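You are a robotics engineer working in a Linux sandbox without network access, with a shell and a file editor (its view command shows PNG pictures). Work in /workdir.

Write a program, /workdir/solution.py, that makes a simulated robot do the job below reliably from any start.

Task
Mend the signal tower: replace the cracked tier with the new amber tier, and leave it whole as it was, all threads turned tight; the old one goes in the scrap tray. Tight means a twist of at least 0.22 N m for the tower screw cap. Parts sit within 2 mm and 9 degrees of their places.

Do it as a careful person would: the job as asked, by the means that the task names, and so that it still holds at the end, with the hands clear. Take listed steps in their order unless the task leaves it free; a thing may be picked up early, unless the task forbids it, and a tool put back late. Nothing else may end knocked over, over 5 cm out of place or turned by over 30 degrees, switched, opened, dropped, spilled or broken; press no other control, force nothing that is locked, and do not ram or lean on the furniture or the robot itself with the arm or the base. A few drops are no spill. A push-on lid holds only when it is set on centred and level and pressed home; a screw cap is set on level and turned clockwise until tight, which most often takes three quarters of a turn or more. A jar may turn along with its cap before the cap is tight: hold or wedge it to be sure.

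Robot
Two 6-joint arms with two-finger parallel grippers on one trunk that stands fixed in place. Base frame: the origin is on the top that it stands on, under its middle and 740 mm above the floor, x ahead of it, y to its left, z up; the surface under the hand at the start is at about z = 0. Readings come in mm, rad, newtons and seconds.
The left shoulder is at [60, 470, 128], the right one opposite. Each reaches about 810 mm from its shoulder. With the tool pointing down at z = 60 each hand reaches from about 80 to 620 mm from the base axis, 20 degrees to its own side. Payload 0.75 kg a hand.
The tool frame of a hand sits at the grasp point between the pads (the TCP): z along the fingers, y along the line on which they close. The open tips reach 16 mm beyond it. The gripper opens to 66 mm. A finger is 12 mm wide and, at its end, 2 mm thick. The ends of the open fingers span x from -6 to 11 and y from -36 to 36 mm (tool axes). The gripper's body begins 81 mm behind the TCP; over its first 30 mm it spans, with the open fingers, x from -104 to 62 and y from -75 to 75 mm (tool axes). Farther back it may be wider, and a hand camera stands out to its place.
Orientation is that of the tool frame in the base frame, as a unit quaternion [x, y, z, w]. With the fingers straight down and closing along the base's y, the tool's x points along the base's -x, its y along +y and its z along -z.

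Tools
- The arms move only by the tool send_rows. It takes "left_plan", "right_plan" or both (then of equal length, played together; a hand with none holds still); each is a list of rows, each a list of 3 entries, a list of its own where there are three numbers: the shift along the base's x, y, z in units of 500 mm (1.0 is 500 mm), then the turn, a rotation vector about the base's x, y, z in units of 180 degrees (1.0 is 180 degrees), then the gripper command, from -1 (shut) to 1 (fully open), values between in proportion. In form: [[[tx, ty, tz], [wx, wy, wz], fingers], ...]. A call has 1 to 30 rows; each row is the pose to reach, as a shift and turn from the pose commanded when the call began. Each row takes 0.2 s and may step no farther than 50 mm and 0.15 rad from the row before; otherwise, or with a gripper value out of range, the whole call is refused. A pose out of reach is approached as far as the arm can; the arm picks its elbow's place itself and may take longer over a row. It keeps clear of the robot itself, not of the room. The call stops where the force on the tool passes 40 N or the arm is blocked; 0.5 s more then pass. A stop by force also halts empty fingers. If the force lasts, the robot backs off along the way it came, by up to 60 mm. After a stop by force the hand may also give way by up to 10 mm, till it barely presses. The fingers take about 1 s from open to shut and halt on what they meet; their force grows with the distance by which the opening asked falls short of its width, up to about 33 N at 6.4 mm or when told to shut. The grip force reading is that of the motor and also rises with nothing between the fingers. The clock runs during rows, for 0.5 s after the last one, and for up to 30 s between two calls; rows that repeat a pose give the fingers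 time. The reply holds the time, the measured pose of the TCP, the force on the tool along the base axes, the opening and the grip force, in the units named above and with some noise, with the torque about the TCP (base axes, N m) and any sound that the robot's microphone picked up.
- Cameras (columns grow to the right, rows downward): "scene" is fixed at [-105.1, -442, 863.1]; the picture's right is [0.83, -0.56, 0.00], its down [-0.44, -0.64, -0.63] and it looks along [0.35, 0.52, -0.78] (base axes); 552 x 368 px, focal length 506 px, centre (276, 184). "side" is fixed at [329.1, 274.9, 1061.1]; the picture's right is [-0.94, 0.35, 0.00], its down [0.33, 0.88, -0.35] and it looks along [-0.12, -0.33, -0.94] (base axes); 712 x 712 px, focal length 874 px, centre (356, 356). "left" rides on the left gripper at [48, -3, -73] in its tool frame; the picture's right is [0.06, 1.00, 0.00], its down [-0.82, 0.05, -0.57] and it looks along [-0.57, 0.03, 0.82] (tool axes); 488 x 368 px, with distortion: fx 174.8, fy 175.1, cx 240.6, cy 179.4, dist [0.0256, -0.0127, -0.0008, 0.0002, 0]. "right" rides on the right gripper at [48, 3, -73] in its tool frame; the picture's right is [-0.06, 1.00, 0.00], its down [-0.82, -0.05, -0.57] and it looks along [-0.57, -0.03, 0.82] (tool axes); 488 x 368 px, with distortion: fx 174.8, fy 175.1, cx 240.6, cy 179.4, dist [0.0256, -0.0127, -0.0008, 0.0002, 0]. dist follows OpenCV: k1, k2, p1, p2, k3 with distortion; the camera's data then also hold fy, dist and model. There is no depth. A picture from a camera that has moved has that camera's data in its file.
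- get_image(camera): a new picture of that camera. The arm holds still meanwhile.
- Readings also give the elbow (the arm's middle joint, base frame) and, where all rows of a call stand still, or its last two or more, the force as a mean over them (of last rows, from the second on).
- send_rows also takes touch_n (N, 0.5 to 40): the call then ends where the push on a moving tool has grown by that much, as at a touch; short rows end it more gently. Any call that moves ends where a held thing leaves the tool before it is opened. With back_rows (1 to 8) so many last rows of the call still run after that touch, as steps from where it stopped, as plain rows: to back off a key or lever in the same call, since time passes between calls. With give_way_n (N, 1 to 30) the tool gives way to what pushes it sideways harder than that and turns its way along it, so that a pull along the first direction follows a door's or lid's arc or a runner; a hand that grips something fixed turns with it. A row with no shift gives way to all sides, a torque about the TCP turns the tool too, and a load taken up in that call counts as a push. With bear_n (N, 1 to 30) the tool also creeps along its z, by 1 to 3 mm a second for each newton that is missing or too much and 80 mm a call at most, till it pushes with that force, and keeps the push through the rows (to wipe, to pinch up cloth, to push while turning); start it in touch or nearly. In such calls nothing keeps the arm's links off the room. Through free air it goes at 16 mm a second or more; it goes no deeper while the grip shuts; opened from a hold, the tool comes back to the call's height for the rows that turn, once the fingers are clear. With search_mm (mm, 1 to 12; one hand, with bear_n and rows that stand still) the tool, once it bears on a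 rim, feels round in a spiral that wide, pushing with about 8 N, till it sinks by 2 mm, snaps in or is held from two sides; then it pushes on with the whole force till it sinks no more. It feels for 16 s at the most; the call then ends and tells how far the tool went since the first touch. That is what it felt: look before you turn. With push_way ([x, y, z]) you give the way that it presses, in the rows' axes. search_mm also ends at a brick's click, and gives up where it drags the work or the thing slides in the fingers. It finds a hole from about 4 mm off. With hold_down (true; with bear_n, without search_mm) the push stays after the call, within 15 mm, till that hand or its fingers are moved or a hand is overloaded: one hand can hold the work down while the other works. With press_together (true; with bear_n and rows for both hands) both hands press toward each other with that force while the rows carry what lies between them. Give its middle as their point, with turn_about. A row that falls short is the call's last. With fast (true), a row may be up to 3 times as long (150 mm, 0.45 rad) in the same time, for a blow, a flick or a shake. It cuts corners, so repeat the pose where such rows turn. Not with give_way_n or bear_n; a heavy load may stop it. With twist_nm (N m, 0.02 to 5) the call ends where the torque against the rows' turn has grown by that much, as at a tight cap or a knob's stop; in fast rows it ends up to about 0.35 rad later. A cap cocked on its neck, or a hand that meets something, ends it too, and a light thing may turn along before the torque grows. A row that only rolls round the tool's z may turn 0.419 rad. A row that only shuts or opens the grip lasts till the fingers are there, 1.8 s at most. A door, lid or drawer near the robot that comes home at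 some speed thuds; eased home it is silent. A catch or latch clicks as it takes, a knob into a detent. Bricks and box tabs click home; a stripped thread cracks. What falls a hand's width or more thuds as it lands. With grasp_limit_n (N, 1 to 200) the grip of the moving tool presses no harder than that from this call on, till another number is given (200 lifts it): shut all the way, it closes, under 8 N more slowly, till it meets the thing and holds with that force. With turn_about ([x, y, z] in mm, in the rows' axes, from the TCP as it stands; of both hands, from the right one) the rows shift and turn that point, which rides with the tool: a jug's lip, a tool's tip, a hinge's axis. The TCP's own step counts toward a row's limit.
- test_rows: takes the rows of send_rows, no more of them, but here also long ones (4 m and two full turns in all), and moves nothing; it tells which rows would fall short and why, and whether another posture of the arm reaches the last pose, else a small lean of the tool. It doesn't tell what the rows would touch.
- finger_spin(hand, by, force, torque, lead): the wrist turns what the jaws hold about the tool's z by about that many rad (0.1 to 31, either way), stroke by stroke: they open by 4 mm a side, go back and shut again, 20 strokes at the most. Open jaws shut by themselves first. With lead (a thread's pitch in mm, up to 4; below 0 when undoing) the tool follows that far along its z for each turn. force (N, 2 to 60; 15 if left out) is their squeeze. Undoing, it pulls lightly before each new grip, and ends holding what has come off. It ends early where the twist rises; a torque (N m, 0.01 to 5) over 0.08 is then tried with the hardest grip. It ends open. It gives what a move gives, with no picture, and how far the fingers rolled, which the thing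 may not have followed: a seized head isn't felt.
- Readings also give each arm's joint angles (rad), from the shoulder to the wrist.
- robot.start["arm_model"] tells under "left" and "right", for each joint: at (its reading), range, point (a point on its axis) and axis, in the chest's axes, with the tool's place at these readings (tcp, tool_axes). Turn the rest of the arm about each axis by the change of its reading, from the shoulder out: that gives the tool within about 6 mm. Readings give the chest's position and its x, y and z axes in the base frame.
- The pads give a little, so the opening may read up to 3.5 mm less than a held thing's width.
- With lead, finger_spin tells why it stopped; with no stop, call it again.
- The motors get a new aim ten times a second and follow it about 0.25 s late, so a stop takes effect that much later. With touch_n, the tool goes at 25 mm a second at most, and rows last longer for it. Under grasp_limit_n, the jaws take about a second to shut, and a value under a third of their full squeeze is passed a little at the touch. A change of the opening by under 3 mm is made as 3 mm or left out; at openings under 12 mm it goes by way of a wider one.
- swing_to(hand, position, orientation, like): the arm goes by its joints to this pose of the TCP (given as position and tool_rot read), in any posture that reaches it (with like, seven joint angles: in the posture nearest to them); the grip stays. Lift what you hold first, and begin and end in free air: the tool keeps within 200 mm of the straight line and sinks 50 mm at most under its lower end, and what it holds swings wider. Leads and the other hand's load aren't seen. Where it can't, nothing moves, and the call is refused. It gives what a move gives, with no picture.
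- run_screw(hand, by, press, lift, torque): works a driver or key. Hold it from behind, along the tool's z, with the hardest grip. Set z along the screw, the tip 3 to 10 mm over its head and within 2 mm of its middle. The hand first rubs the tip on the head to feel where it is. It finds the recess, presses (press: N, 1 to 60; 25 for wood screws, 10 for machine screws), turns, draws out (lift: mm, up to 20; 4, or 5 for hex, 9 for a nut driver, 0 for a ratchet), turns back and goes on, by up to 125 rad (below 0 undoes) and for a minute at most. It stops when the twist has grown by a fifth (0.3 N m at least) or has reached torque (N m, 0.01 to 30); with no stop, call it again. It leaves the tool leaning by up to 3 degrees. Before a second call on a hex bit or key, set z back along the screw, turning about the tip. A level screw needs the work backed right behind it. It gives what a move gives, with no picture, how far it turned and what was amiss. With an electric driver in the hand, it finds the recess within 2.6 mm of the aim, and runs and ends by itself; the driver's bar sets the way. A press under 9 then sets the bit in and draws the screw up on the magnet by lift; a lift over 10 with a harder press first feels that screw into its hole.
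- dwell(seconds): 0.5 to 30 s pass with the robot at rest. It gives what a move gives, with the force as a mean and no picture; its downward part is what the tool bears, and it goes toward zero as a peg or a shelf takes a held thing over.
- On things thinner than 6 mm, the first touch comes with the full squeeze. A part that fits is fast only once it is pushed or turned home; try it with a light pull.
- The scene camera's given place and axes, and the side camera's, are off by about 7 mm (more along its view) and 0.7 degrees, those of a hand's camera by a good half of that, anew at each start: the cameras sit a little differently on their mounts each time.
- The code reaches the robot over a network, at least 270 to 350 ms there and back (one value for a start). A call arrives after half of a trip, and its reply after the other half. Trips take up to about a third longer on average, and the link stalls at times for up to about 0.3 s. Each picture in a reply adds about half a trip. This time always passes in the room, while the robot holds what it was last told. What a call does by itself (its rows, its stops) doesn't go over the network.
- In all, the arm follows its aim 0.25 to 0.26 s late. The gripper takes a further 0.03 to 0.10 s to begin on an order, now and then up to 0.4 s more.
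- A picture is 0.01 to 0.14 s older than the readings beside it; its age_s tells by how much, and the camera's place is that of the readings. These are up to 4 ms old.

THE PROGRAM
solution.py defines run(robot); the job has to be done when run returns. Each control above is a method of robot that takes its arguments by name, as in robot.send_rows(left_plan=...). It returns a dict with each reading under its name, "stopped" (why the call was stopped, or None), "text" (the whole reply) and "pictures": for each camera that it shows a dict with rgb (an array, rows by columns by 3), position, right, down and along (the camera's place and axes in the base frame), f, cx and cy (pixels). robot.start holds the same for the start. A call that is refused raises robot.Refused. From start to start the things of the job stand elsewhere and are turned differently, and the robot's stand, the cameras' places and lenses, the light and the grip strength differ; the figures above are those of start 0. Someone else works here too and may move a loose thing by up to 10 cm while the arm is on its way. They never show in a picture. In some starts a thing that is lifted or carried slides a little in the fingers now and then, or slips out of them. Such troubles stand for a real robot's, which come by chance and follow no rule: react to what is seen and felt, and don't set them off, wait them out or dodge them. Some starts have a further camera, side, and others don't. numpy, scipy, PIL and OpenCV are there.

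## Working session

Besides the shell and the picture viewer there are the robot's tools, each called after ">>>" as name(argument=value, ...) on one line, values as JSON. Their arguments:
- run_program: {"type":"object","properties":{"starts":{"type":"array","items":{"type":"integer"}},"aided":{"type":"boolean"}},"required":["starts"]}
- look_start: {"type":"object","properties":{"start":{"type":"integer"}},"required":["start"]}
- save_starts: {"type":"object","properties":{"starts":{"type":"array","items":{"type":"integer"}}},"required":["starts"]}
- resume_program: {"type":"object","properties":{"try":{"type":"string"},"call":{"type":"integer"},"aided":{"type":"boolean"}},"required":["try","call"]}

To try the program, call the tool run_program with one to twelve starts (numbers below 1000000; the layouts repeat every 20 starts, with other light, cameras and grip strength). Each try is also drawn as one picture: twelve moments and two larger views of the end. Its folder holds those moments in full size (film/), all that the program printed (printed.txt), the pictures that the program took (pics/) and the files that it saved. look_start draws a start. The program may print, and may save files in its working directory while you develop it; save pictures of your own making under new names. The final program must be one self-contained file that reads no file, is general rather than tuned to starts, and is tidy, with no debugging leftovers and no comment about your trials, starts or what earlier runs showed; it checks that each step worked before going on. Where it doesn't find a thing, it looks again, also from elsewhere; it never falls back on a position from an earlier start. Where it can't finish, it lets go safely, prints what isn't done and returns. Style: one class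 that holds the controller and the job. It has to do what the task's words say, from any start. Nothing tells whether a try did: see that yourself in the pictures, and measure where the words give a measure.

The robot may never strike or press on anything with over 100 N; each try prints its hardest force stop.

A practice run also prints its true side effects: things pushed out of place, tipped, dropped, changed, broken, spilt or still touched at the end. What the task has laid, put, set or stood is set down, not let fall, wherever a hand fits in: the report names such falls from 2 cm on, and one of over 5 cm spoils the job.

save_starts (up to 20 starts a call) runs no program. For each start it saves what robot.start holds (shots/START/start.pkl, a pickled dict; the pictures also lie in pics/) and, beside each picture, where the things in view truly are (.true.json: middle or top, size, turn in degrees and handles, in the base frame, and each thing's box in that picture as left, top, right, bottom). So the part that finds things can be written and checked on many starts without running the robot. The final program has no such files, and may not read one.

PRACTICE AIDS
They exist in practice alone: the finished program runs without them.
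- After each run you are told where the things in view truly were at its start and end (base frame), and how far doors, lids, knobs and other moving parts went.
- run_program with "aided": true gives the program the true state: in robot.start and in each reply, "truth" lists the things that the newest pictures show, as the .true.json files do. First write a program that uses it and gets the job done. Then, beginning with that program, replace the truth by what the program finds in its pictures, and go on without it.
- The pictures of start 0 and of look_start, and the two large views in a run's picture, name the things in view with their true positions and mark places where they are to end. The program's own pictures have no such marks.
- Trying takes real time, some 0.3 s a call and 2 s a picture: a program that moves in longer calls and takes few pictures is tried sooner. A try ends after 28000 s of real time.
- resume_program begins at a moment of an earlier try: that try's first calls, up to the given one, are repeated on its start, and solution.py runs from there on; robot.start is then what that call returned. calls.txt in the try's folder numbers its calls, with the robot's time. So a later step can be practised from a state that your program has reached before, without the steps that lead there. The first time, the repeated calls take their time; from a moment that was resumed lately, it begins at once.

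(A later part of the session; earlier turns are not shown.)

```bash
cd /workdir && wc -l dev/src/*.py && cat dev/src/a_head.py dev/src/b_kin.py dev/src/c_motion.py
```

```text
  162 dev/src/a_head.py
   87 dev/src/b_kin.py
  181 dev/src/c_motion.py
  266 dev/src/d_cam.py
  172 dev/src/e_find.py
  231 dev/src/f_plan.py
  272 dev/src/g_job.py
   18 dev/src/z_collect.py
 1389 total
"""Mend the signal tower: swap its cracked tier for the new amber one.

Lengths are in mm and angles in rad. A pose is a 4 x 4 matrix in the base frame.
A part's own frame lies in the middle of its foot, with z up and x toward its key.
"""
import itertools
from types import SimpleNamespace

import cv2
import numpy as np
from scipy.optimize import least_squares
from scipy.spatial.transform import Rotation

HANDS = ("left", "right")
JOINTS = [0, 1, 3, 4, 5, 6]
UP = np.array([0.0, 0.0, 1.0])
DEG = np.pi / 180

# The kit.
RADIUS = 26.5
CAP_TOP = 24.9
HOLE = 3.2
PITCH = 40
FIRST_SEAT = 42
ROD_TOP = 177
RECESS = 22.1
BAND = (9.5, 39.4)
BASE = (9.3, 48)
THREAD_PITCH = 1
TIGHT = 0.27
PLATE = (48.7, 55.5, 8)
LABEL = (32, 45.5, 26.6)
TRAY = (80, 60, 40)
TRAY_FLOOR = 4
HEIGHT = {"green": 46, "cracked": 46, "amber": 46, "red": 46, "cap": 18}
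LEVEL = {"green": 0, "cracked": 1, "amber": 1, "red": 2, "cap": 3}
COLOUR = {"green": "green", "cracked": "amber", "amber": "amber", "red": "red", "cap": "white"}

# The hand and its way of working.
FINGER = np.array([[9.33, 0.03, 16], [-0.93, -0.11, 16], [12.54, 11.16, -4], [-12.48, 3.14, -14]])
HAND_POINTS = np.array([[x, side * y, z] for side in (1, -1) for x, y, z in (
    (-3, 36, 18), (9, 36, 18), (-12, 47, -10), (12, 47, -10), (0, 61, -30), (-20, 75, -50), (20, 75, -50),
    (-30, 77, -81), (0, 77, -81), (30, 77, -81), (-30, 50, -81), (30, 50, -81), (-65, 30, -81),
    (-90, 35, -81), (-110, 25, -81), (-110, 8, -81), (-110, 25, -140), (45, 20, -58), (70, 20, -58),
    (70, 0, -58), (70, 20, -95), (40, 40, -150), (-40, 40, -150), (40, 40, -210), (-40, 40, -210))], float)
GRASP_HEIGHT = {"cracked": 34, "amber": 34, "red": 34, "cap": 23}
YAWS = np.arange(24) * 15 * DEG
LEANS = np.array([0, 12, 24, 36]) * DEG
TRAVEL_HEIGHT = 238
EASY_STRETCH = 0.96
MAX_STRETCH = 0.989
MAX_HEADING = 150 * DEG

# Mixes of red, green and blue that rise where an edge is crossed into that colour.
CONTRAST = {
    "red": (1, -1, 0), "amber": (1, 0, -1), "green": (-1, 1, 0), "blue": (0, 0, 1),
    "white": (0.33, 0.33, 0.33), "dark": (-0.5, -0.5, 0), "black": (-0.33, -0.33, -0.33),
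}
TABLE_COLOUR = np.array([145, 130, 108], np.float32)

# The map of the table.
CELL = 4
GRID = np.stack(np.meshgrid(np.arange(-160, 641, CELL), np.arange(-560, 561, CELL), [0.0],
                            indexing="ij"), -1)[:, :, 0]


def turn(vector):
    """The rotation matrix of a rotation vector."""
    return Rotation.from_rotvec(vector).as_matrix()


def frame(position=(0, 0, 0), rotation=np.eye(3)):
    pose = np.eye(4)
    pose[:3, :3], pose[:3, 3] = rotation, position
    return pose


def upright(position, yaw):
    return frame(position, turn(yaw * UP))


def pointing_down(position, yaw, lean=0.0):
    """A tool pose whose camera looks toward yaw and whose fingers lean that way."""
    return frame(position, turn(yaw * UP) @ turn([0, np.pi - lean, 0]))


def moved(pose, shift, rotation=(0, 0, 0)):
    """The pose shifted, and turned about its own origin, along the base axes."""
    return frame(pose[:3, 3] + shift, turn(rotation) @ pose[:3, :3])


def at_height(pose, z):
    return moved(pose, (z - pose[2, 3]) * UP)


def gap(goal, pose):
    """The shift and the rotation vector that take pose to goal."""
    rotation = Rotation.from_matrix(goal[:3, :3] @ pose[:3, :3].T).as_rotvec()
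    return np.r_[goal[:3, 3] - pose[:3, 3], rotation]


def carry(pose, points):
    return points @ pose[:3, :3].T + pose[:3, 3]


def unit(vectors):
    return vectors / (np.linalg.norm(vectors, axis=-1, keepdims=True) + 1e-12)


def swing(a, b):
    """The shortest rotation vector from direction a to direction b."""
    axis = np.cross(unit(a), unit(b))
    return unit(axis) * np.arctan2(np.linalg.norm(axis), unit(a) @ unit(b))


def wrap(angle):
    return (angle + np.pi) % (2 * np.pi) - np.pi


def bearing(vectors):
    return np.arctan2(vectors[..., 1], vectors[..., 0])


def circle(radius, z, angles):
    angles = np.asarray(angles, float)
    return np.stack([radius * np.cos(angles), radius * np.sin(angles), z + 0 * angles], -1)


def ramp(values, low, high):
    return np.clip((values - low) / (high - low), 0, 1)


def arc_edge(radius, z, angles, outward, upward, contrast):
    """Edge points, a row each: place, tangent, the way into the colour and its contrast mix."""
    radial = circle(1, 0, angles)
    return np.c_[circle(radius, z, angles), np.cross(UP, radial), outward * radial + upward * UP,
                 np.tile(CONTRAST[contrast], (len(radial), 1))]


def line_edge(a, b, inward, count, contrast):
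    a, b = np.array(a, float), np.array(b, float)
    share = (np.arange(count)[:, None] + 0.5) / count
    return np.c_[a + share * (b - a), np.tile(np.r_[unit(b - a), inward, CONTRAST[contrast]], (count, 1))]


class TowerMender:
    """The controller of both arms, their eyes and the job."""

    def __init__(self, robot):
        self.robot = robot
        self.state = robot.start
        self.arms = {name: self.make_arm(name) for name in HANDS}
        self.fixed_cameras = {name: None for name in robot.start["pictures"] if name not in HANDS}
        self.gains = {}
        self.tower = None
        self.stack = ["green", "cracked", "red", "cap"]
        self.tray = None
        self.poses = {}
        self.views = []
        self.bare = None
        self.false_leads = []

    # ------------------------------------------------------------------ kinematics

    def make_arm(self, name):
        model = self.state["arm_model"][name]
        chest = np.array(self.state["chest position"], float)
        points = np.array(model["point"])[JOINTS] + chest
        axes = unit(np.array(model["axis"])[JOINTS])
        twists = np.zeros((6, 4, 4))
        twists[:, :3, :3] = np.cross(np.eye(3), axes[:, None])
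        twists[:, :3, 3] = np.cross(points, axes)
        rotation = Rotation.from_matrix(np.array(model["tool_axes"]).T).as_matrix()
        home = frame(model["tcp"] + chest, rotation)
        shoulder, elbow, wrist = points[[1, 2, 4]]
        return SimpleNamespace(
            name=name, side=np.sign(shoulder[1]), at=np.array(model["at"])[JOINTS], home=home,
            points=points, axes=axes, twists=twists, shoulder=shoulder,
            span=np.linalg.norm(elbow - shoulder) + np.linalg.norm(wrist - elbow),
            hand_length=np.linalg.norm(home[:3, 3] - wrist),
            errors=np.zeros(12), offsets=np.zeros(6), given_mount=None, rough_mount=None, mount=None, sightings=[],
            lag_rising=np.radians([-0.1, 0.1, 0.05, -0.1, -0.15, -0.3]),
            lag_falling=np.radians([0.12, 2.15, 0.7, 0.15, 0.25, 0.3]),
            command=None, parked=False, fingers=1.0, held=None, grip=None, drag=0.0)

    @staticmethod
    def chain(arm, joints):
        """The motions of the base and of each link, away from the model's posture."""
        angles = (joints - arm.at)[:, None, None]
        steps = np.eye(4) + np.sin(angles) * arm.twists + (1 - np.cos(angles)) * arm.twists @ arm.twists
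        return np.array(list(itertools.accumulate(steps, np.matmul)))

    def forward(self, arm, joints):
        return self.chain(arm, joints)[-1] @ arm.home

    def jacobian(self, arm, joints):
        links = self.chain(arm, joints)
        axes = np.einsum("jab,jb->ja", links[:, :3, :3], arm.axes)
        points = np.einsum("jab,jb->ja", links[:, :3, :3], arm.points) + links[:, :3, 3]
        return np.c_[np.cross(axes, (links[-1] @ arm.home)[:3, 3] - points), axes].T

    def inverse(self, arm, pose, joints):
        """The joint angles near the given ones that put the tool at pose."""
        scale = np.array([1, 1, 1, 200, 200, 200])
        for _ in range(40):
            jacobian = self.jacobian(arm, joints) * scale[:, None]
            error = gap(pose, self.forward(arm, joints)) * scale
            step = np.linalg.solve(jacobian.T @ jacobian + 25 * np.eye(6), jacobian.T @ error)
            joints = joints + step / max(1, np.abs(step).max() / 0.3)
            if np.abs(step).max() < 1e-5:
                break
        return joints

    def reading(self, arm, what):
        return np.array(self.state[f"{arm.name}_{what}"], float)

    def read_pose(self, arm):
        return frame(self.reading(arm, "position"), Rotation.from_quat(self.reading(arm, "tool_rot")).as_matrix())

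    def joints(self, arm, pose=None):
        """The joint readings that go with a pose as the motors read it."""
        pose = self.read_pose(arm) if pose is None else pose
        return self.inverse(arm, pose, self.reading(arm, "joint angles")[JOINTS])

    def tool(self, arm):
        """Where the tool truly is."""
        return self.forward(arm, self.joints(arm) + arm.offsets)

    @staticmethod
    def wrist(arm, poses):
        """The wrist's place, seen from the shoulder."""
        return poses[..., :3, 3] - arm.hand_length * poses[..., :3, 2] - arm.shoulder

    def stretch(self, arm, poses):
        return np.linalg.norm(self.wrist(arm, poses), axis=-1) / arm.span

    def heading(self, arm, poses):
        """How far the hand is rolled from the middle of its range, anticlockwise from above."""
        return wrap(bearing(poses[..., :3, 1]) - np.pi / 2 - bearing(self.wrist(arm, poses)))

    def within_reach(self, arm, pose, limit=MAX_STRETCH):
        """The pose, leaned about the TCP as far as the arm needs to reach it."""
        axis = unit(np.cross(pose[:3, 3] - arm.shoulder, UP))
        for _ in range(240):
            if self.stretch(arm, pose) <= limit:
                return pose
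            pose = moved(pose, 0, axis * 0.25 * DEG)
        raise RuntimeError(f"a place is beyond the reach of the {arm.name} arm")

    # ------------------------------------------------------------------ motion

    def send(self, arm, poses, **options):
        """Play poses, given as the motors read them. Tells why the robot stopped, if it did."""
        self.views = []
        for first in range(0, len(poses), 30):
            batch = poses[first:first + 30]
            steps = [gap(pose, arm.command) for pose in batch]
            rows = [[(step[:3] / 500).tolist(), (step[3:] / np.pi).tolist(), arm.fingers] for step in steps]
            self.state = self.robot.send_rows(**{f"{arm.name}_plan": rows}, **options)
            arm.command = self.read_pose(arm) if "now the measured one" in self.state["text"] else batch[-1]
            if self.state["stopped"]:
                return self.state["stopped"]
            if "out of reach" in self.state["text"]:
                self.anchor(arm, self.forward(arm, self.joints(arm) - (arm.lag_rising + arm.lag_falling) / 2))
                return "a pose is out of reach"
        return None

    def anchor(self, arm, pose):
        """Go by the joints to a pose in free air, which makes the commanded pose known again."""
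        like = np.zeros(7)
        like[JOINTS] = self.joints(arm)
        self.state = self.robot.swing_to(
            hand=arm.name, position=pose[:3, 3].tolist(), like=like.tolist(),
            orientation=Rotation.from_matrix(pose[:3, :3]).as_quat().tolist())
        arm.command = pose

    def lag(self, arm):
        return self.joints(arm) - self.joints(arm, arm.command)

    def line(self, arm, start, goal, stride):
        """Poses along a straight line, rolling the way that the wrist's range allows."""
        shift = goal[:3, 3] - start[:3, 3]
        tilt = swing(start[:3, 2], goal[:3, 2])
        roll = bearing(((turn(tilt) @ start[:3, :3]).T @ goal[:3, :3])[:, 0])
        yaws = [self.heading(arm, pose) + bearing(self.wrist(arm, pose)) for pose in (start, goal)]
        roll += 2 * np.pi * np.round((yaws[0] - yaws[1] - roll) / (2 * np.pi))
        count = int(max(np.linalg.norm(shift) / stride, np.hypot(np.linalg.norm(tilt), roll) / 0.1)) + 1
        return [self.within_reach(arm, moved(start @ upright((0, 0, 0), roll * t), shift * t, tilt * t))
                for t in np.arange(1, count + 1) / count]

    def commands(self, arm, poses):
        """Commands for true poses, each joint ahead by the lag that friction gives it; and its last run."""
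        joints, run, commands = self.joints(arm), np.zeros(6), []
        lag = np.clip(self.lag(arm), arm.lag_rising - 0.7 * DEG, arm.lag_falling + 0.7 * DEG)
        for pose in poses:
            step = self.inverse(arm, pose, joints + arm.offsets) - arm.offsets - joints
            run = np.where(step * run > 0, run + step, step)
            lag = np.where(step > 0, np.maximum(lag - 8 * step, np.minimum(arm.lag_rising, lag)),
                           np.minimum(lag - 8 * step, np.maximum(arm.lag_falling, lag)))
            joints = joints + step
            commands.append(self.forward(arm, joints - lag))
        return commands, run

    def play(self, arm, commands, rests=1):
        """Play commands and rest at the last. A stop, or the loss of the held part, is an error."""
        stopped = self.send(arm, self.spaced(arm, commands) + commands[-1:] * rests)
        if arm.held and (self.reading(arm, "grip_width") < 44 or "left the tool" in (stopped or "")):
            lost, arm.held = arm.held, None
            self.poses[lost] = upright(self.tool(arm)[:3, 3] * [1, 1, 0], 0)
            raise RuntimeError(f"the {lost} part slipped out of the fingers")
        if stopped:
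            raise RuntimeError(f"the {arm.name} arm was stopped: {stopped}")

    @staticmethod
    def spaced(arm, commands):
        """The commands, with rows put in where a step would be too long for the robot."""
        rows = []
        for before, after in zip([arm.command] + commands, commands):
            step = gap(after, before)
            count = int(max(np.linalg.norm(step[:3]) / 45, np.linalg.norm(step[3:]) / 0.14)) + 1
            rows += [moved(before, step[:3] * i / count, step[3:] * i / count) for i in range(1, count + 1)]
        return rows

    def move(self, arm, goal, stride=25, free=True):
        """Go straight to a pose. A move through free air also teaches the joints' lag."""
        for _ in range(3):
            poses = self.line(arm, self.tool(arm), goal, stride)
            commands, run = self.commands(arm, poses)
            stretched = self.stretch(arm, poses[-1]) > EASY_STRETCH + 0.001
            self.play(arm, commands, 5 if stretched else 1)
            if np.linalg.norm(gap(poses[-1], self.tool(arm))[:3]) < 12:
                break
        else:
            raise RuntimeError(f"the {arm.name} arm fell short of its aim")
        if free and not stretched:
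            lag, limit = self.lag(arm), 0.3 * DEG
            arm.lag_rising += (run > 0.02) * np.clip(0.5 * (lag - arm.lag_rising), -limit, limit)
            arm.lag_falling += (run < -0.02) * np.clip(0.5 * (lag - arm.lag_falling), -limit, limit)

    def aloft(self, arm, pose):
        """The pose at the height for travelling, leaned so that the arm need not stretch."""
        return self.within_reach(arm, at_height(pose, max(pose[2, 3], TRAVEL_HEIGHT)), EASY_STRETCH)

    def rise(self, arm):
        if self.tool(arm)[2, 3] < TRAVEL_HEIGHT - 8:
            self.move(arm, self.aloft(arm, self.tool(arm)))

    def travel(self, arm, goal):
        """Go up, across above everything, and down to a pose."""
        for other in self.arms.values():
            if other is not arm and not other.parked:
                self.park(other)
        arm.parked = False
        self.rise(arm)
        above = self.aloft(arm, goal)
        self.move(arm, above)
        if not np.allclose(above, goal):
            self.move(arm, goal)

    def park(self, arm):
        """Stand aside, looking at the tower."""
        place = np.array([230, arm.side * 340, 330])
        aim = np.array([230, 0, 0]) if self.tower is None else self.tower[:3, 3]
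        pose = pointing_down(place, bearing(aim - place), 22 * DEG)
        if arm.command is not None:
            self.rise(arm)
            self.move(arm, pose)
        self.anchor(arm, self.forward(arm, self.inverse(arm, pose, self.joints(arm)) - arm.offsets))
        arm.parked = True

    def push(self, arm):
        return self.reading(arm, "contact_force")[2]

    def feel(self, arm, goal, force=6):
        """Go up or down to a pose in short steps, till something resists. Tells how far is left."""
        here = self.tool(arm)
        way = np.sign(goal[2, 3] - here[2, 3])
        poses = self.line(arm, here, goal, 2)
        drag = arm.drag if way < 0 else 6
        for pose, command in zip(poses, self.commands(arm, poses)[0]):
            self.play(arm, [command], 5 if self.stretch(arm, pose) > EASY_STRETCH else 2)
            behind, resistance = way * (pose[2, 3] - self.tool(arm)[2, 3]), -way * self.push(arm) - drag
            if behind > 6 or (behind > 0.5 and resistance > force) or resistance > 2 * force:
                break
        return way * (goal[2, 3] - self.tool(arm)[2, 3])

    def settle(self, arm, goal, tolerance=(0.5, 0.5, 1.2, 0.009, 0.009, 0.015)):
        """Home in on a pose by the few joints whose smallest sure steps help most."""
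        goal, tolerance = self.within_reach(arm, goal), np.array(tolerance)
        least = np.radians([0.15, 0.3, 0.25, 0.25, 0.25, 0.3])
        scatter = np.radians([0.05, 0.1, 0.08, 0.08, 0.08, 0.15])
        stretched = self.stretch(arm, goal) > EASY_STRETCH
        miss = gap(goal, self.tool(arm))
        if np.linalg.norm(miss[:3]) > 5 or np.linalg.norm(miss[3:]) > 0.04:
            self.move(arm, goal)
        for _ in range(8):
            joints, error = self.joints(arm), gap(goal, self.tool(arm)) / tolerance
            jacobian = self.jacobian(arm, joints + arm.offsets) / tolerance[:, None]
            best, step = error @ error, None
            if best < 2:
                return
            for used in np.array(list(itertools.product([True, False], repeat=6))[:-1]):
                wanted = np.zeros(6)
                wanted[used] = np.linalg.lstsq(jacobian[:, used], error, rcond=None)[0]
                trial = np.sign(wanted) * np.maximum(np.abs(wanted), least)
                cost = np.sum((error - jacobian @ trial) ** 2) + np.sum((jacobian * scatter)[:, used] ** 2)
                if cost < best:
                    best, step = cost, trial
            if step is None:
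                return
            lag = np.select([step > 0, step < 0], [arm.lag_rising, arm.lag_falling],
                            (arm.lag_rising + arm.lag_falling) / 2)
            command = self.forward(arm, joints + step - lag)
            self.play(arm, [command], 5 if stretched else 1)
            if not stretched:
                made = self.joints(arm) - joints
                change = np.where(np.abs(made) < least / 4, -np.sign(step) * least / 2, 0.3 * (made - step))
                arm.lag_rising += (step > 0) * np.clip(change, -least, least)
                arm.lag_falling += (step < 0) * np.clip(change, -least, least)

    def grip(self, arm, fingers):
        arm.fingers = fingers
        self.send(arm, [arm.command] * 2)

    def roll(self, arm, angle, sink=0.0, **options):
        """Turn a hand that points down about its own axis, anticlockwise from above."""
        count = int(abs(angle) / (8 * DEG)) + 1
        return self.send(arm, [arm.command @ upright(sink * t * UP, -angle * t)
                               for t in np.arange(1, count + 1) / count], **options)
```

```bash
cd /workdir && cat dev/src/d_cam.py dev/src/e_find.py
```

```text
    # ------------------------------------------------------------------ cameras

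    def look(self, camera, picture=None):
        """A view: the picture, balanced on the table's colour, with the camera's best known pose."""
        if picture is None:
            picture = self.robot.get_image(camera=camera)["pictures"][camera]
        axes = Rotation.from_matrix(np.array([picture[key] for key in ("right", "down", "along")]).T)
        view = SimpleNamespace(
            camera=camera, pose=frame(picture["position"], axes.as_matrix()),
            image=cv2.GaussianBlur(picture["rgb"].astype(np.float32), (0, 0), 0.6),
            open=np.ones(picture["rgb"].shape[:2], np.float32),
            focal=np.array([picture["f"], picture.get("fy", picture["f"])]),
            centre=np.array([picture["cx"], picture["cy"]]) - 0.5,
            distortion=picture.get("dist", np.zeros(5)), maps={})
        if camera in HANDS:
            self.mount_view(self.arms[camera], view)
        elif self.fixed_cameras[camera] is not None:
            view.pose = self.fixed_cameras[camera]
        if camera not in self.gains:
            self.gains[camera] = TABLE_COLOUR / self.table_colour(view)
        view.image *= self.gains[camera]
        if camera in HANDS and self.arms[camera].held:
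            self.check_held(self.arms[camera], view)
        return view

    def mount_view(self, arm, view):
        """Place a hand's view by the calibrated arm, and blank its fingers."""
        width = self.reading(arm, "grip_width")
        fingers = [(FINGER + [0, width / 2, 0]) * [1, side, 1] for side in (1, -1)]
        if arm.given_mount is None:
            arm.given_mount = np.linalg.inv(self.read_pose(arm)) @ view.pose
        view.joints = self.joints(arm, view.pose @ np.linalg.inv(arm.given_mount))
        if arm.mount is None:
            arm.mount = arm.rough_mount = self.find_mount(arm, view, fingers)
        view.pose = arm.mount
        for near, far, near_root, far_root in fingers:
            outline = self.project(view, np.array([near, far, near_root, far_root]))
            rays = outline[:2] + 600 * unit(outline[2:] - outline[:2])
            self.blank(view, np.r_[outline[:2], rays, [[rays[0, 0], rays[1, 1]]]])
        view.pose = self.forward(arm, view.joints + arm.offsets) @ arm.mount

    def find_mount(self, arm, view, fingers):
        """Where the camera truly sits on the hand, told by the fingertips in its picture."""
        edges = []
        for corners in fingers:
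            for a, b, start, end in ((0, 1, 0.2, 0.8), (0, 2, 0.1, 1), (1, 3, 0.1, 1)):
                a, b = corners[a], corners[b]
                edges.append(line_edge(a + start * (b - a), a + end * (b - a),
                                       unit(corners.mean(0) - (a + b) / 2), 9, "black"))
        edges = np.vstack(edges)
        view.pose = arm.given_mount
        shifts = np.mgrid[-12:13, -12:13, -21:22:1.5].reshape(3, -1).T @ view.pose[:3, :3].T
        fit = self.register(view, lambda eye: edges, np.eye(4), [20, 20, 20, 1e-5, 1e-5, 1e-5], shifts, (3, 2))
        return np.linalg.inv(fit.pose) @ view.pose if fit.quality > 0.5 else view.pose

    def table_colour(self, view):
        ground = GRID[(np.abs(GRID[..., 0] - 200) < 200) & (np.abs(GRID[..., 1]) < 400)]
        pixels = self.project(view, ground)
        colours = self.sample(view.image, pixels)[self.sample(view.open, pixels) > 0.99]
        brightness = colours.sum(1)
        low, high = np.percentile(brightness, [45, 85])
        return np.median(colours[(brightness >= low) & (brightness <= high)], axis=0)

    @staticmethod
    def project(view, points):
        local = (points - view.pose[:3, 3]) @ view.pose[:3, :3]
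        depth = np.maximum(local[..., 2], 1e-3)
        x, y = local[..., 0] / depth, local[..., 1] / depth
        r2 = np.minimum(x * x + y * y, 4)
        k1, k2, p1, p2, k3 = view.distortion
        radial = 1 + r2 * (k1 + r2 * (k2 + r2 * k3))
        bent = np.stack([x * radial + 2 * p1 * x * y + p2 * (r2 + 2 * x * x),
                         y * radial + 2 * p2 * x * y + p1 * (r2 + 2 * y * y)], -1)
        return np.clip(bent * view.focal + view.centre, -2000, 2000)

    @staticmethod
    def sample(image, pixels):
        """The image's values at pixels of any shape; zero outside it."""
        flat = pixels.reshape(-1, 2).astype(np.float32)
        padded = np.resize(flat, (len(flat) // 1024 + 1, 1024, 2))
        values = cv2.remap(image, padded, None, cv2.INTER_LINEAR).reshape(-1, *image.shape[2:])
        return values[:len(flat)].reshape(pixels.shape[:-1] + image.shape[2:])

    @staticmethod
    def blank(view, pixels):
        """Leave what lies within these pixels out of account."""
        hull = cv2.convexHull(np.round(pixels).astype(np.int32))
        cv2.fillConvexPoly(view.open, hull, 0)
        cv2.polylines(view.open, [hull], True, 0, 7)

    # ------------------------------------------------------------------ fitting edges

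    def edge_pixels(self, view, pose, edges):
        """Where edges lie in the picture, with their tangents and their normals into the colour."""
        pixels, ahead, inside = (self.project(view, carry(pose, edges[:, :3] + 0.2 * step))
                                 for step in (0, edges[:, 3:6], edges[:, 6:9]))
        tangents = unit(ahead - pixels)
        normals = tangents[:, ::-1] * [-1, 1]
        return pixels, tangents, normals * np.sign(np.sum((inside - pixels) * normals, 1, keepdims=True))

    def edge_scores(self, view, pose, edges, shifts):
        """How well the edges lie on the picture's, for each shift of the pose."""
        smooth = cv2.GaussianBlur(view.image, (0, 0), 1.2)
        normals = self.edge_pixels(view, pose, edges)[2]
        pixels = self.project(view, carry(pose, edges[:, :3]) + shifts[:, None])
        rise = self.sample(smooth, pixels + normals) - self.sample(smooth, pixels - normals)
        rise = np.clip(np.sum(rise * edges[:, 9:], -1), -4, 14) * (self.sample(view.open, pixels) > 0.99)
        return rise.mean(1)

    def find_edges(self, view, pose, edges, reach):
        """For each edge point: the step found within reach pixels, its normal and its weight."""
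        pixels, tangents, normals = self.edge_pixels(view, pose, edges)
        across = np.arange(-reach - 1, reach + 1.01, 0.25)
        strips = (pixels[:, None, None] + normals[:, None, None] * across[:, None, None]
                  + tangents[:, None, None] * np.array([[-1], [0], [1]]))
        profile = np.einsum("nslc,nc->ns", self.sample(view.image, strips), edges[:, 9:]) / 3
        rise, across = profile[:, 8:] - profile[:, :-8], across[4:-4]
        peaks = (rise[:, 2:-2] >= rise[:, 1:-3]) & (rise[:, 2:-2] >= rise[:, 3:-1])
        merit = rise[:, 2:-2] * peaks * np.exp(-0.5 * (across[2:-2] / reach) ** 2)
        index, rows = np.argmax(merit, 1) + 2, np.arange(len(edges))
        before, peak, after = (rise[rows, index + k] for k in (-2, 0, 2))
        fraction = np.clip(0.5 * (before - after) / np.minimum(before - 2 * peak + after, -1e-6), -1, 1)
        found = pixels + normals * (across[index] + 0.5 * fraction)[:, None]
        seen = self.sample(view.open, strips).min((1, 2)) > 0.99
        return found, normals, seen * (merit.max(1) > 6) * np.minimum(1, peak / 20), seen

    def register(self, view, outline, guess, spread, shifts, reaches=(5, 3, 2, 2)):
        """Fit the pose of a thing whose outline(eye) gives its edges as seen from eye.

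        spread tells how far the guess may be off along and about the base axes.
        The fit starts from the likeliest of the shifts, and from others if that one ends badly.
        """
        def edges_at(pose):
            return outline(carry(np.linalg.inv(pose), view.pose[:3, 3]))

        def misses(step, edges, found, normals, weights):
            pixels = self.project(view, carry(moved(guess, step[:3], step[3:]), edges[:, :3]))
            return np.r_[np.sum((pixels - found) * normals, 1) * weights, 0.6 * step / spread]

        def refine(step):
            for reach in reaches:
                pose = moved(guess, step[:3], step[3:])
                edges = edges_at(pose)
                found, normals, weights, seen = self.find_edges(view, pose, edges, reach)
                result = least_squares(misses, step, args=(edges, found, normals, weights), x_scale="jac",
                                       loss=self.forgiving_loss, f_scale=reach / 4, max_nfev=25)
                step = result.x
            good = (weights > 0) & (np.abs(result.fun[:-6]) < 0.8 * weights)
            return SimpleNamespace(
                pose=moved(guess, step[:3], step[3:]), quality=good.sum() / max(seen.sum(), 0.3 * len(seen)),
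                covariance=0.6 ** 2 * np.linalg.inv(result.jac.T @ result.jac))

        scores, fits = self.edge_scores(view, guess, edges_at(guess), shifts), []
        while len(fits) < 3 and not any(fit.quality > 0.7 for fit in fits):
            shift = shifts[np.argmax(scores)]
            scores[np.linalg.norm(shifts - shift, axis=1) < 3.5] = -np.inf
            fits.append(refine(np.r_[shift, 0, 0, 0]))
        return max(fits, key=lambda fit: fit.quality)

    @staticmethod
    def forgiving_loss(squares):
        """Cauchy's loss for the edges, and plain squares for the six terms of the prior."""
        loss = np.array([np.log1p(squares), 1 / (1 + squares), np.zeros(len(squares))])
        loss[0, -6:], loss[1, -6:] = squares[-6:], 1
        return loss

    @staticmethod
    def facing(eye):
        """The bearing of eye from a part's axis, and half the arc of the side that it sees."""
        return bearing(eye), np.arccos(min(1, (RADIUS + 0.5) / np.hypot(eye[0], eye[1])))

    def side_edges(self, name, eye, foot=0):
        """The edges of a tier's coloured band, or of the cap's foot."""
        middle, half = self.facing(eye)
        angles = middle + half * np.linspace(-0.85, 0.85, 17)
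        if half < 0.3:
            return []
        if name == "cap":
            return [arc_edge(RADIUS, foot, angles, 0, 1, "blue")]
        colour = COLOUR[name]
        edges = [arc_edge(RADIUS, foot + BAND[0], angles, 0, 1, colour),
                 arc_edge(RADIUS, foot + BAND[1], angles, 0, -1, colour)]
        for radial in circle(1, 0, [middle - half, middle + half]):
            flank = (RADIUS + 0.5) * radial + foot * UP
            edges.append(line_edge(flank + 13 * UP, flank + 37 * UP, -radial, 5, colour))
        return edges

    def top_edges(self, name, eye, foot=0):
        """The far edge of a part's top, and the near edge of a tier's recess."""
        middle, half = self.facing(eye)
        far = middle + np.pi + (np.pi - half - 0.1) * np.linspace(-1, 1, 49)
        if name == "cap":
            return [arc_edge(CAP_TOP, foot + HEIGHT[name], far, -1, 0, "blue")]
        return [arc_edge(RECESS, foot + HEIGHT[name], middle + np.linspace(-1.2, 1.2, 21), 1, 0, "white"),
                arc_edge(RADIUS, foot + HEIGHT[name], far[::2], -1, 0, "dark")]

    def part_outline(self, name):
        """The edges of a part seen from close by, where a tier also shows its hole and all its rim."""
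        def outline(eye):
            edges = self.side_edges(name, eye) + self.top_edges(name, eye)
            if name != "cap":
                edges.append(arc_edge(RECESS, HEIGHT[name], bearing(-eye) + np.linspace(-1, 1, 13), 1, 0, "white"))
            if name != "cap" and name not in self.stack:
                edges.append(arc_edge(HOLE, BAND[1], YAWS[::2], -1, 0, COLOUR[name]))
            return np.vstack(edges)
        return outline

    def tower_outline(self, eye):
        """The edges of the plate, its label, the white base and the stack."""
        x, y, z = PLATE
        inner, outer, half_length = LABEL
        plate = [line_edge((inner, -24, z), (inner, 24, z), (1, 0, 0), 10, "white"),
                 line_edge((outer, -24, z), (outer, 24, z), (-1, 0, 0), 10, "white")]
        for side in (1, -1):
            low_x, low_y = z * (side * eye[0] < x), z * (side * eye[1] < y)
            plate += [line_edge((side * x, -46, low_x), (side * x, 46, low_x), (-side, 0, 0), 16, "dark"),
                      line_edge((-39, side * y, low_y), (39, side * y, low_y), (0, -side, 0), 14, "dark"),
                      line_edge((inner + 2, side * half_length, z), (outer - 2, side * half_length, z),
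                                (0, -side, 0), 3, "white")]
        plate = np.vstack(plate)
        sight = plate[:, None, :3] + np.linspace(0, 1, 200)[:, None] * (eye - plate[:, None, :3])
        behind = (np.hypot(sight[..., 0], sight[..., 1]) < RADIUS + 3) & (sight[..., 2] < self.stack_top() + 2)
        edges = [plate[~behind.any(1)]]
        middle, half = self.facing(eye)
        if half > 0.3:
            angles = middle + half * np.linspace(-0.85, 0.85, 17)
            edges += [arc_edge(RADIUS, BASE[0], angles, 0, 1, "white"), arc_edge(RADIUS, BASE[1], angles, 0, -1, "white")]
        for name in self.stack:
            edges += self.side_edges(name, eye, self.seat(name))
        return np.vstack(edges + self.top_edges(self.stack[-1], eye, self.seat(self.stack[-1])))

    @staticmethod
    def seat(name):
        """The height of a part's foot on the rod. A tier's foot reaches into the tier below."""
        return FIRST_SEAT + PITCH * LEVEL[name] + (HEIGHT["green"] - PITCH if name == "cap" else 0)

    def stack_top(self):
        return self.seat(self.stack[-1]) + HEIGHT[self.stack[-1]]

    def key_yaw(self, view, pose):
        """How far a tier's brass key lies from the x axis of pose; None where no key shows."""
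        angles = np.arange(360) * DEG
        pixels = self.project(view, carry(pose, np.array([circle(r, HEIGHT["amber"], angles) for r in (15, 17, 19)])))
        red, yellow, light = (self.sample(tint, pixels) for tint in self.tints(view))
        brass = (ramp(yellow, 0, 0.5) * np.exp(light)).mean(0)
        window = np.arange(-14, 15)
        sums = brass[(np.arange(360)[:, None] + window[7:-7]) % 360].mean(1)
        if sums.max() < 0.08:
            return None
        around = np.argmax(sums) + window
        return np.average(around, weights=ramp(brass[around % 360] / sums.max(), 0.2, 0.7)) * DEG

    def check_held(self, arm, view):
        """Measure how the held part sits in the fingers, then blank it in the view."""
        name, camera, unblanked = arm.held, view.pose, view.open
        view.pose, view.open = arm.mount, np.ones_like(view.open)
        shifts = np.mgrid[-8:9, -2:3, -8:15].reshape(3, -1).T * 1.0
        fit = self.register(view, self.part_outline(name), arm.grip, [3, 1.5, 4, 0.7 * DEG, 3 * DEG, 0.7 * DEG], shifts)
        key = 0 if name == "cap" else self.key_yaw(view, fit.pose)
        view.grip_seen = fit.quality > 0.45 and key is not None
        if view.grip_seen:
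            arm.grip = fit.pose @ upright((0, 0, 0), key)
        view.open, hull = unblanked, np.vstack([circle(RADIUS + 1, z, YAWS) for z in (0, HEIGHT[name])])
        self.blank(view, self.project(view, carry(arm.grip, hull)))
        view.pose = camera

    # ------------------------------------------------------------------ finding things by colour

    @staticmethod
    def tints(view):
        """For each pixel its redness, yellowness and lightness, as logarithms relative to the table."""
        logs = np.log((view.image + 8) / (TABLE_COLOUR + 8))
        return logs[..., 0] - logs[..., 1], logs[..., 1] - logs[..., 2], logs.mean(-1)

    def colour_map(self, view, colour):
        """How surely each pixel has this colour, from 0 to 1."""
        if colour not in view.maps:
            red, yellow, light = self.tints(view)
            view.maps.update(
                red=ramp(red, 0.25, 0.6) * ramp(red - 2 * yellow, 0.2, 0.5),
                amber=ramp(yellow, 0.2, 0.5) * ramp(red, 0, 0.12),
                green=ramp(-red, 0.2, 0.5) * ramp(yellow, -0.05, 0.1),
                white=ramp(light - 1.5 * (red + yellow), 0.25, 0.5) * ramp(-red - yellow, 0.06, 0.15),
                dark=ramp(-light, 0.45, 0.9) * ramp(-np.abs(red) - np.abs(yellow), -0.6, -0.4))
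        return view.maps[colour]

    def match(self, view, pattern, places, yaws=None):
        """How well a pattern fits at each place, turned by yaws or else toward the camera.

        A pattern lists groups of points with the colour that they have, or lack.
        """
        yaws = bearing(view.pose[:3, 3] - places) if yaws is None else yaws
        along, across = circle(1, 0, yaws)[..., None, :], circle(1, 0, yaws + np.pi / 2)[..., None, :]
        score = 1.0
        for points, colour, present in pattern:
            world = places[..., None, :] + points[:, :1] * along + points[:, 1:2] * across + points[:, 2:] * UP
            share = self.sample(self.colour_map(view, colour) * view.open, self.project(view, world)).mean(-1)
            score = score * (share if present else 1 - share)
        return score

    @staticmethod
    def band(foot):
        """Points on the half of a tier's coloured band that faces along x."""
        return np.vstack([circle(RADIUS, foot + z, np.linspace(-0.8, 0.8, 4)) for z in (18, 32)])

    def part_pattern(self, name):
        if name == "cap":
            return [(circle(17, 15, np.arange(6) * 60 * DEG), "white", True),
                    (circle(36, 0, np.linspace(-1.8, 1.8, 7)), "white", False),
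                    (circle(36, 18, np.linspace(1.6, 2 * np.pi - 1.6, 6)), "white", False)]
        return [(self.band(0), COLOUR[name], True),
                (circle(13, 46, np.arange(6) * 60 * DEG), "dark", True),
                (circle(38, 25, [-1.9, -1.3, 1.3, 1.9]), COLOUR[name], False)]

    def agreed_scores(self, scores):
        """The mean of the two best views, each allowed to be a cell off."""
        kernel = np.ones((3, 3), np.uint8)
        eased = [0.3 * score + 0.7 * cv2.dilate(score, kernel) for score in np.float32(scores)]
        return np.sort(eased, axis=0)[-2:].mean(0)

    @staticmethod
    def peak(scores):
        """The place on the table where the scores are highest, and the score there."""
        scores = cv2.GaussianBlur(np.float32(scores), (0, 0), 0.8)
        return GRID[np.unravel_index(np.argmax(scores), scores.shape)].astype(float), float(scores.max())

    @staticmethod
    def distances(place):
        return np.linalg.norm(GRID[..., :2] - place[:2], axis=-1)

    def find_tower(self, views):
        """The tower's pose, roughly: its place by the stack's colours, its yaw by the plate's edges."""
        pattern = [(self.band(self.seat(name)), COLOUR[name], True) for name in self.stack[:-1]]
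        found = [self.peak(self.match(view, pattern, GRID)) for view in views]
        place = max(found, key=lambda item: item[1])[0]
        sure = [(view, spot) for view, (spot, score) in zip(views, found)
                if score > 0.15 and np.linalg.norm(spot - place) < 90]
        if not sure:
            return None
        yaws, votes = np.arange(60) * 6 * DEG, np.zeros(60)
        shifts = np.mgrid[-10:11:2.5, -10:11:2.5, -8:9:4].reshape(3, -1).T
        for (view, spot), index in itertools.product(sure, range(60)):
            pose = upright(spot, yaws[index])
            edges = self.tower_outline(carry(np.linalg.inv(pose), view.pose[:3, 3]))
            votes[index] += self.edge_scores(view, pose, edges, shifts).max()
        return upright(sure[0][1], yaws[np.argmax(votes)])

    def find_tray(self, views):
        """The tray's pose: the rectangle of its size that is reddest inside and least so around."""
        offsets = np.stack(np.meshgrid(*[np.arange(-34, 35) * CELL] * 2, indexing="ij"), -1)
        best = (None, 0.7)
        for view in views:
            layers = np.dstack([self.colour_map(view, "red") * view.open, view.open])
            layers = self.sample(layers, self.project(view, GRID + TRAY[2] / 2 * UP))
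            for yaw in np.arange(0, 180, 6) * DEG:
                beyond = np.max(np.abs(offsets @ turn(yaw * UP)[:2, :2]) - TRAY[:2], axis=-1)
                sums = [cv2.filter2D(layers, -1, zone / zone.sum(), borderType=cv2.BORDER_CONSTANT)
                        for zone in (ramp(-beyond, -6, 6), ramp(beyond, 6, 18) * (beyond < 34))]
                inside, around = (both[..., 0] / np.maximum(both[..., 1], 0.6) for both in sums)
                place, score = self.peak(inside - around)
                if score > best[1]:
                    best = (upright(place, yaw), score)
        return best[0]

    def beyond_tray(self, places):
        """How far places lie outside the tray's walls."""
        return np.max(np.abs(carry(np.linalg.inv(self.tray), places)[..., :2]) - TRAY[:2], axis=-1)

    def bare_table(self, view):
        """The cells of the map that this view shows as bare: wide, smooth and of the table's colour."""
        red, yellow, light = (cv2.GaussianBlur(tint, (0, 0), 1.2) for tint in self.tints(view))
        slope = np.hypot(*np.gradient(light)) + np.hypot(*np.gradient(red + yellow))
        plain = (slope < 0.035) & (np.abs(red) < 0.12) & (np.abs(yellow) < 0.2) & (light > -0.9) & (view.open > 0)
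        plain = cv2.morphologyEx(np.uint8(plain), cv2.MORPH_OPEN, np.ones((3, 3), np.uint8))
        labels = cv2.connectedComponents(plain, connectivity=4)[1]
        sizes = np.bincount(labels.ravel())
        warmth = np.bincount(labels.ravel(), (red + yellow).ravel()) / np.maximum(sizes, 1)
        table = (sizes > 400) & (warmth > np.where(sizes > 6000, -0.08, -0.03))
        bare = np.float32(table[labels] & (plain > 0) & (red + yellow > -0.13))
        return self.sample(bare, self.project(view, GRID)) > 0.5

    # ------------------------------------------------------------------ calibration

    def sight_tower(self, view, doubt):
        """Fit the tower in a view where it may be doubt mm off, and correct that camera by it."""
        middle = self.tower[:3, 3] + 60 * UP
        sight = unit(middle - view.pose[:3, 3])
        sideways = unit(np.cross(sight, UP))
        shifts = np.mgrid[-1:1:49j, -1:1:49j].reshape(2, -1).T @ [sideways, np.cross(sideways, sight)] * doubt
        fit = self.register(view, self.tower_outline, self.tower, [40, 40, 40, 0.07, 0.07, 0.07], shifts,
                            (5, 3, 2, 2) if doubt > 10 else (3, 2, 2))
        if fit.quality < 0.5:
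            return False
        if view.camera in HANDS:
            arm = self.arms[view.camera]
            depth = 0.012 * (self.tower[:3, 3] + self.stack_top() * UP - view.pose[:3, 3])
            fit.covariance[:3, :3] += np.outer(depth, depth)
            fit.pose, fit.joints, fit.eye = np.linalg.inv(view.pose) @ fit.pose, view.joints, view.pose
            elsewhere = [old for old in arm.sightings if np.abs(old.joints - view.joints).max() > 8 * DEG]
            arm.sightings = elsewhere + [fit]
            self.calibrate()
            view.pose = self.forward(arm, view.joints + arm.offsets) @ arm.mount
        else:
            view.pose = moved(view.pose, 0, swing(fit.pose[:3, 3] + 60 * fit.pose[:3, 2] - view.pose[:3, 3], sight))
            self.fixed_cameras[view.camera] = view.pose
        return True

    def calibrate(self):
        """Fit the joints' offsets, the cameras' mounts and the tower's place to all sightings.

        Each arm's newest sighting counts most, so that the model is best where the arm now is.
        """
        arms = list(self.arms.values())
        spread = np.r_[[1.5 * DEG] * 6, [0.8] * 3, [0.4 * DEG] * 3]
        weights = {}
        for arm in arms:
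            for fit in arm.sightings:
                lever = np.eye(6)
                lever[:3, 3:] = np.cross(np.eye(3), fit.eye[:3, 3] - self.tower[:3, 3])
                slack = np.repeat((0.2, 0.1 * DEG) if fit is arm.sightings[-1] else (1.5, 0.3 * DEG), 3)
                weights[id(fit)] = np.linalg.inv(np.linalg.cholesky(fit.covariance + lever * slack ** 2 @ lever.T))

        def misses(values):
            self.tower = upright((*values[:2], 0), values[2])
            terms = []
            for arm, errors in zip(arms, values[3:].reshape(2, 12)):
                arm.errors, arm.offsets = errors.copy(), errors[:6].copy()
                if arm.sightings:
                    arm.mount = moved(arm.rough_mount, errors[6:9], errors[9:])
                terms.append(errors / spread)
                for fit in arm.sightings:
                    seen = self.forward(arm, fit.joints + arm.offsets) @ arm.mount @ fit.pose
                    terms.append(weights[id(fit)] @ gap(self.tower, seen))
            return np.concatenate(terms)

        values = np.r_[self.tower[:2, 3], bearing(self.tower[:3, 0]), arms[0].errors, arms[1].errors]
        misses(least_squares(misses, values, x_scale=np.r_[1, 1, DEG, spread, spread], max_nfev=5).x)
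```

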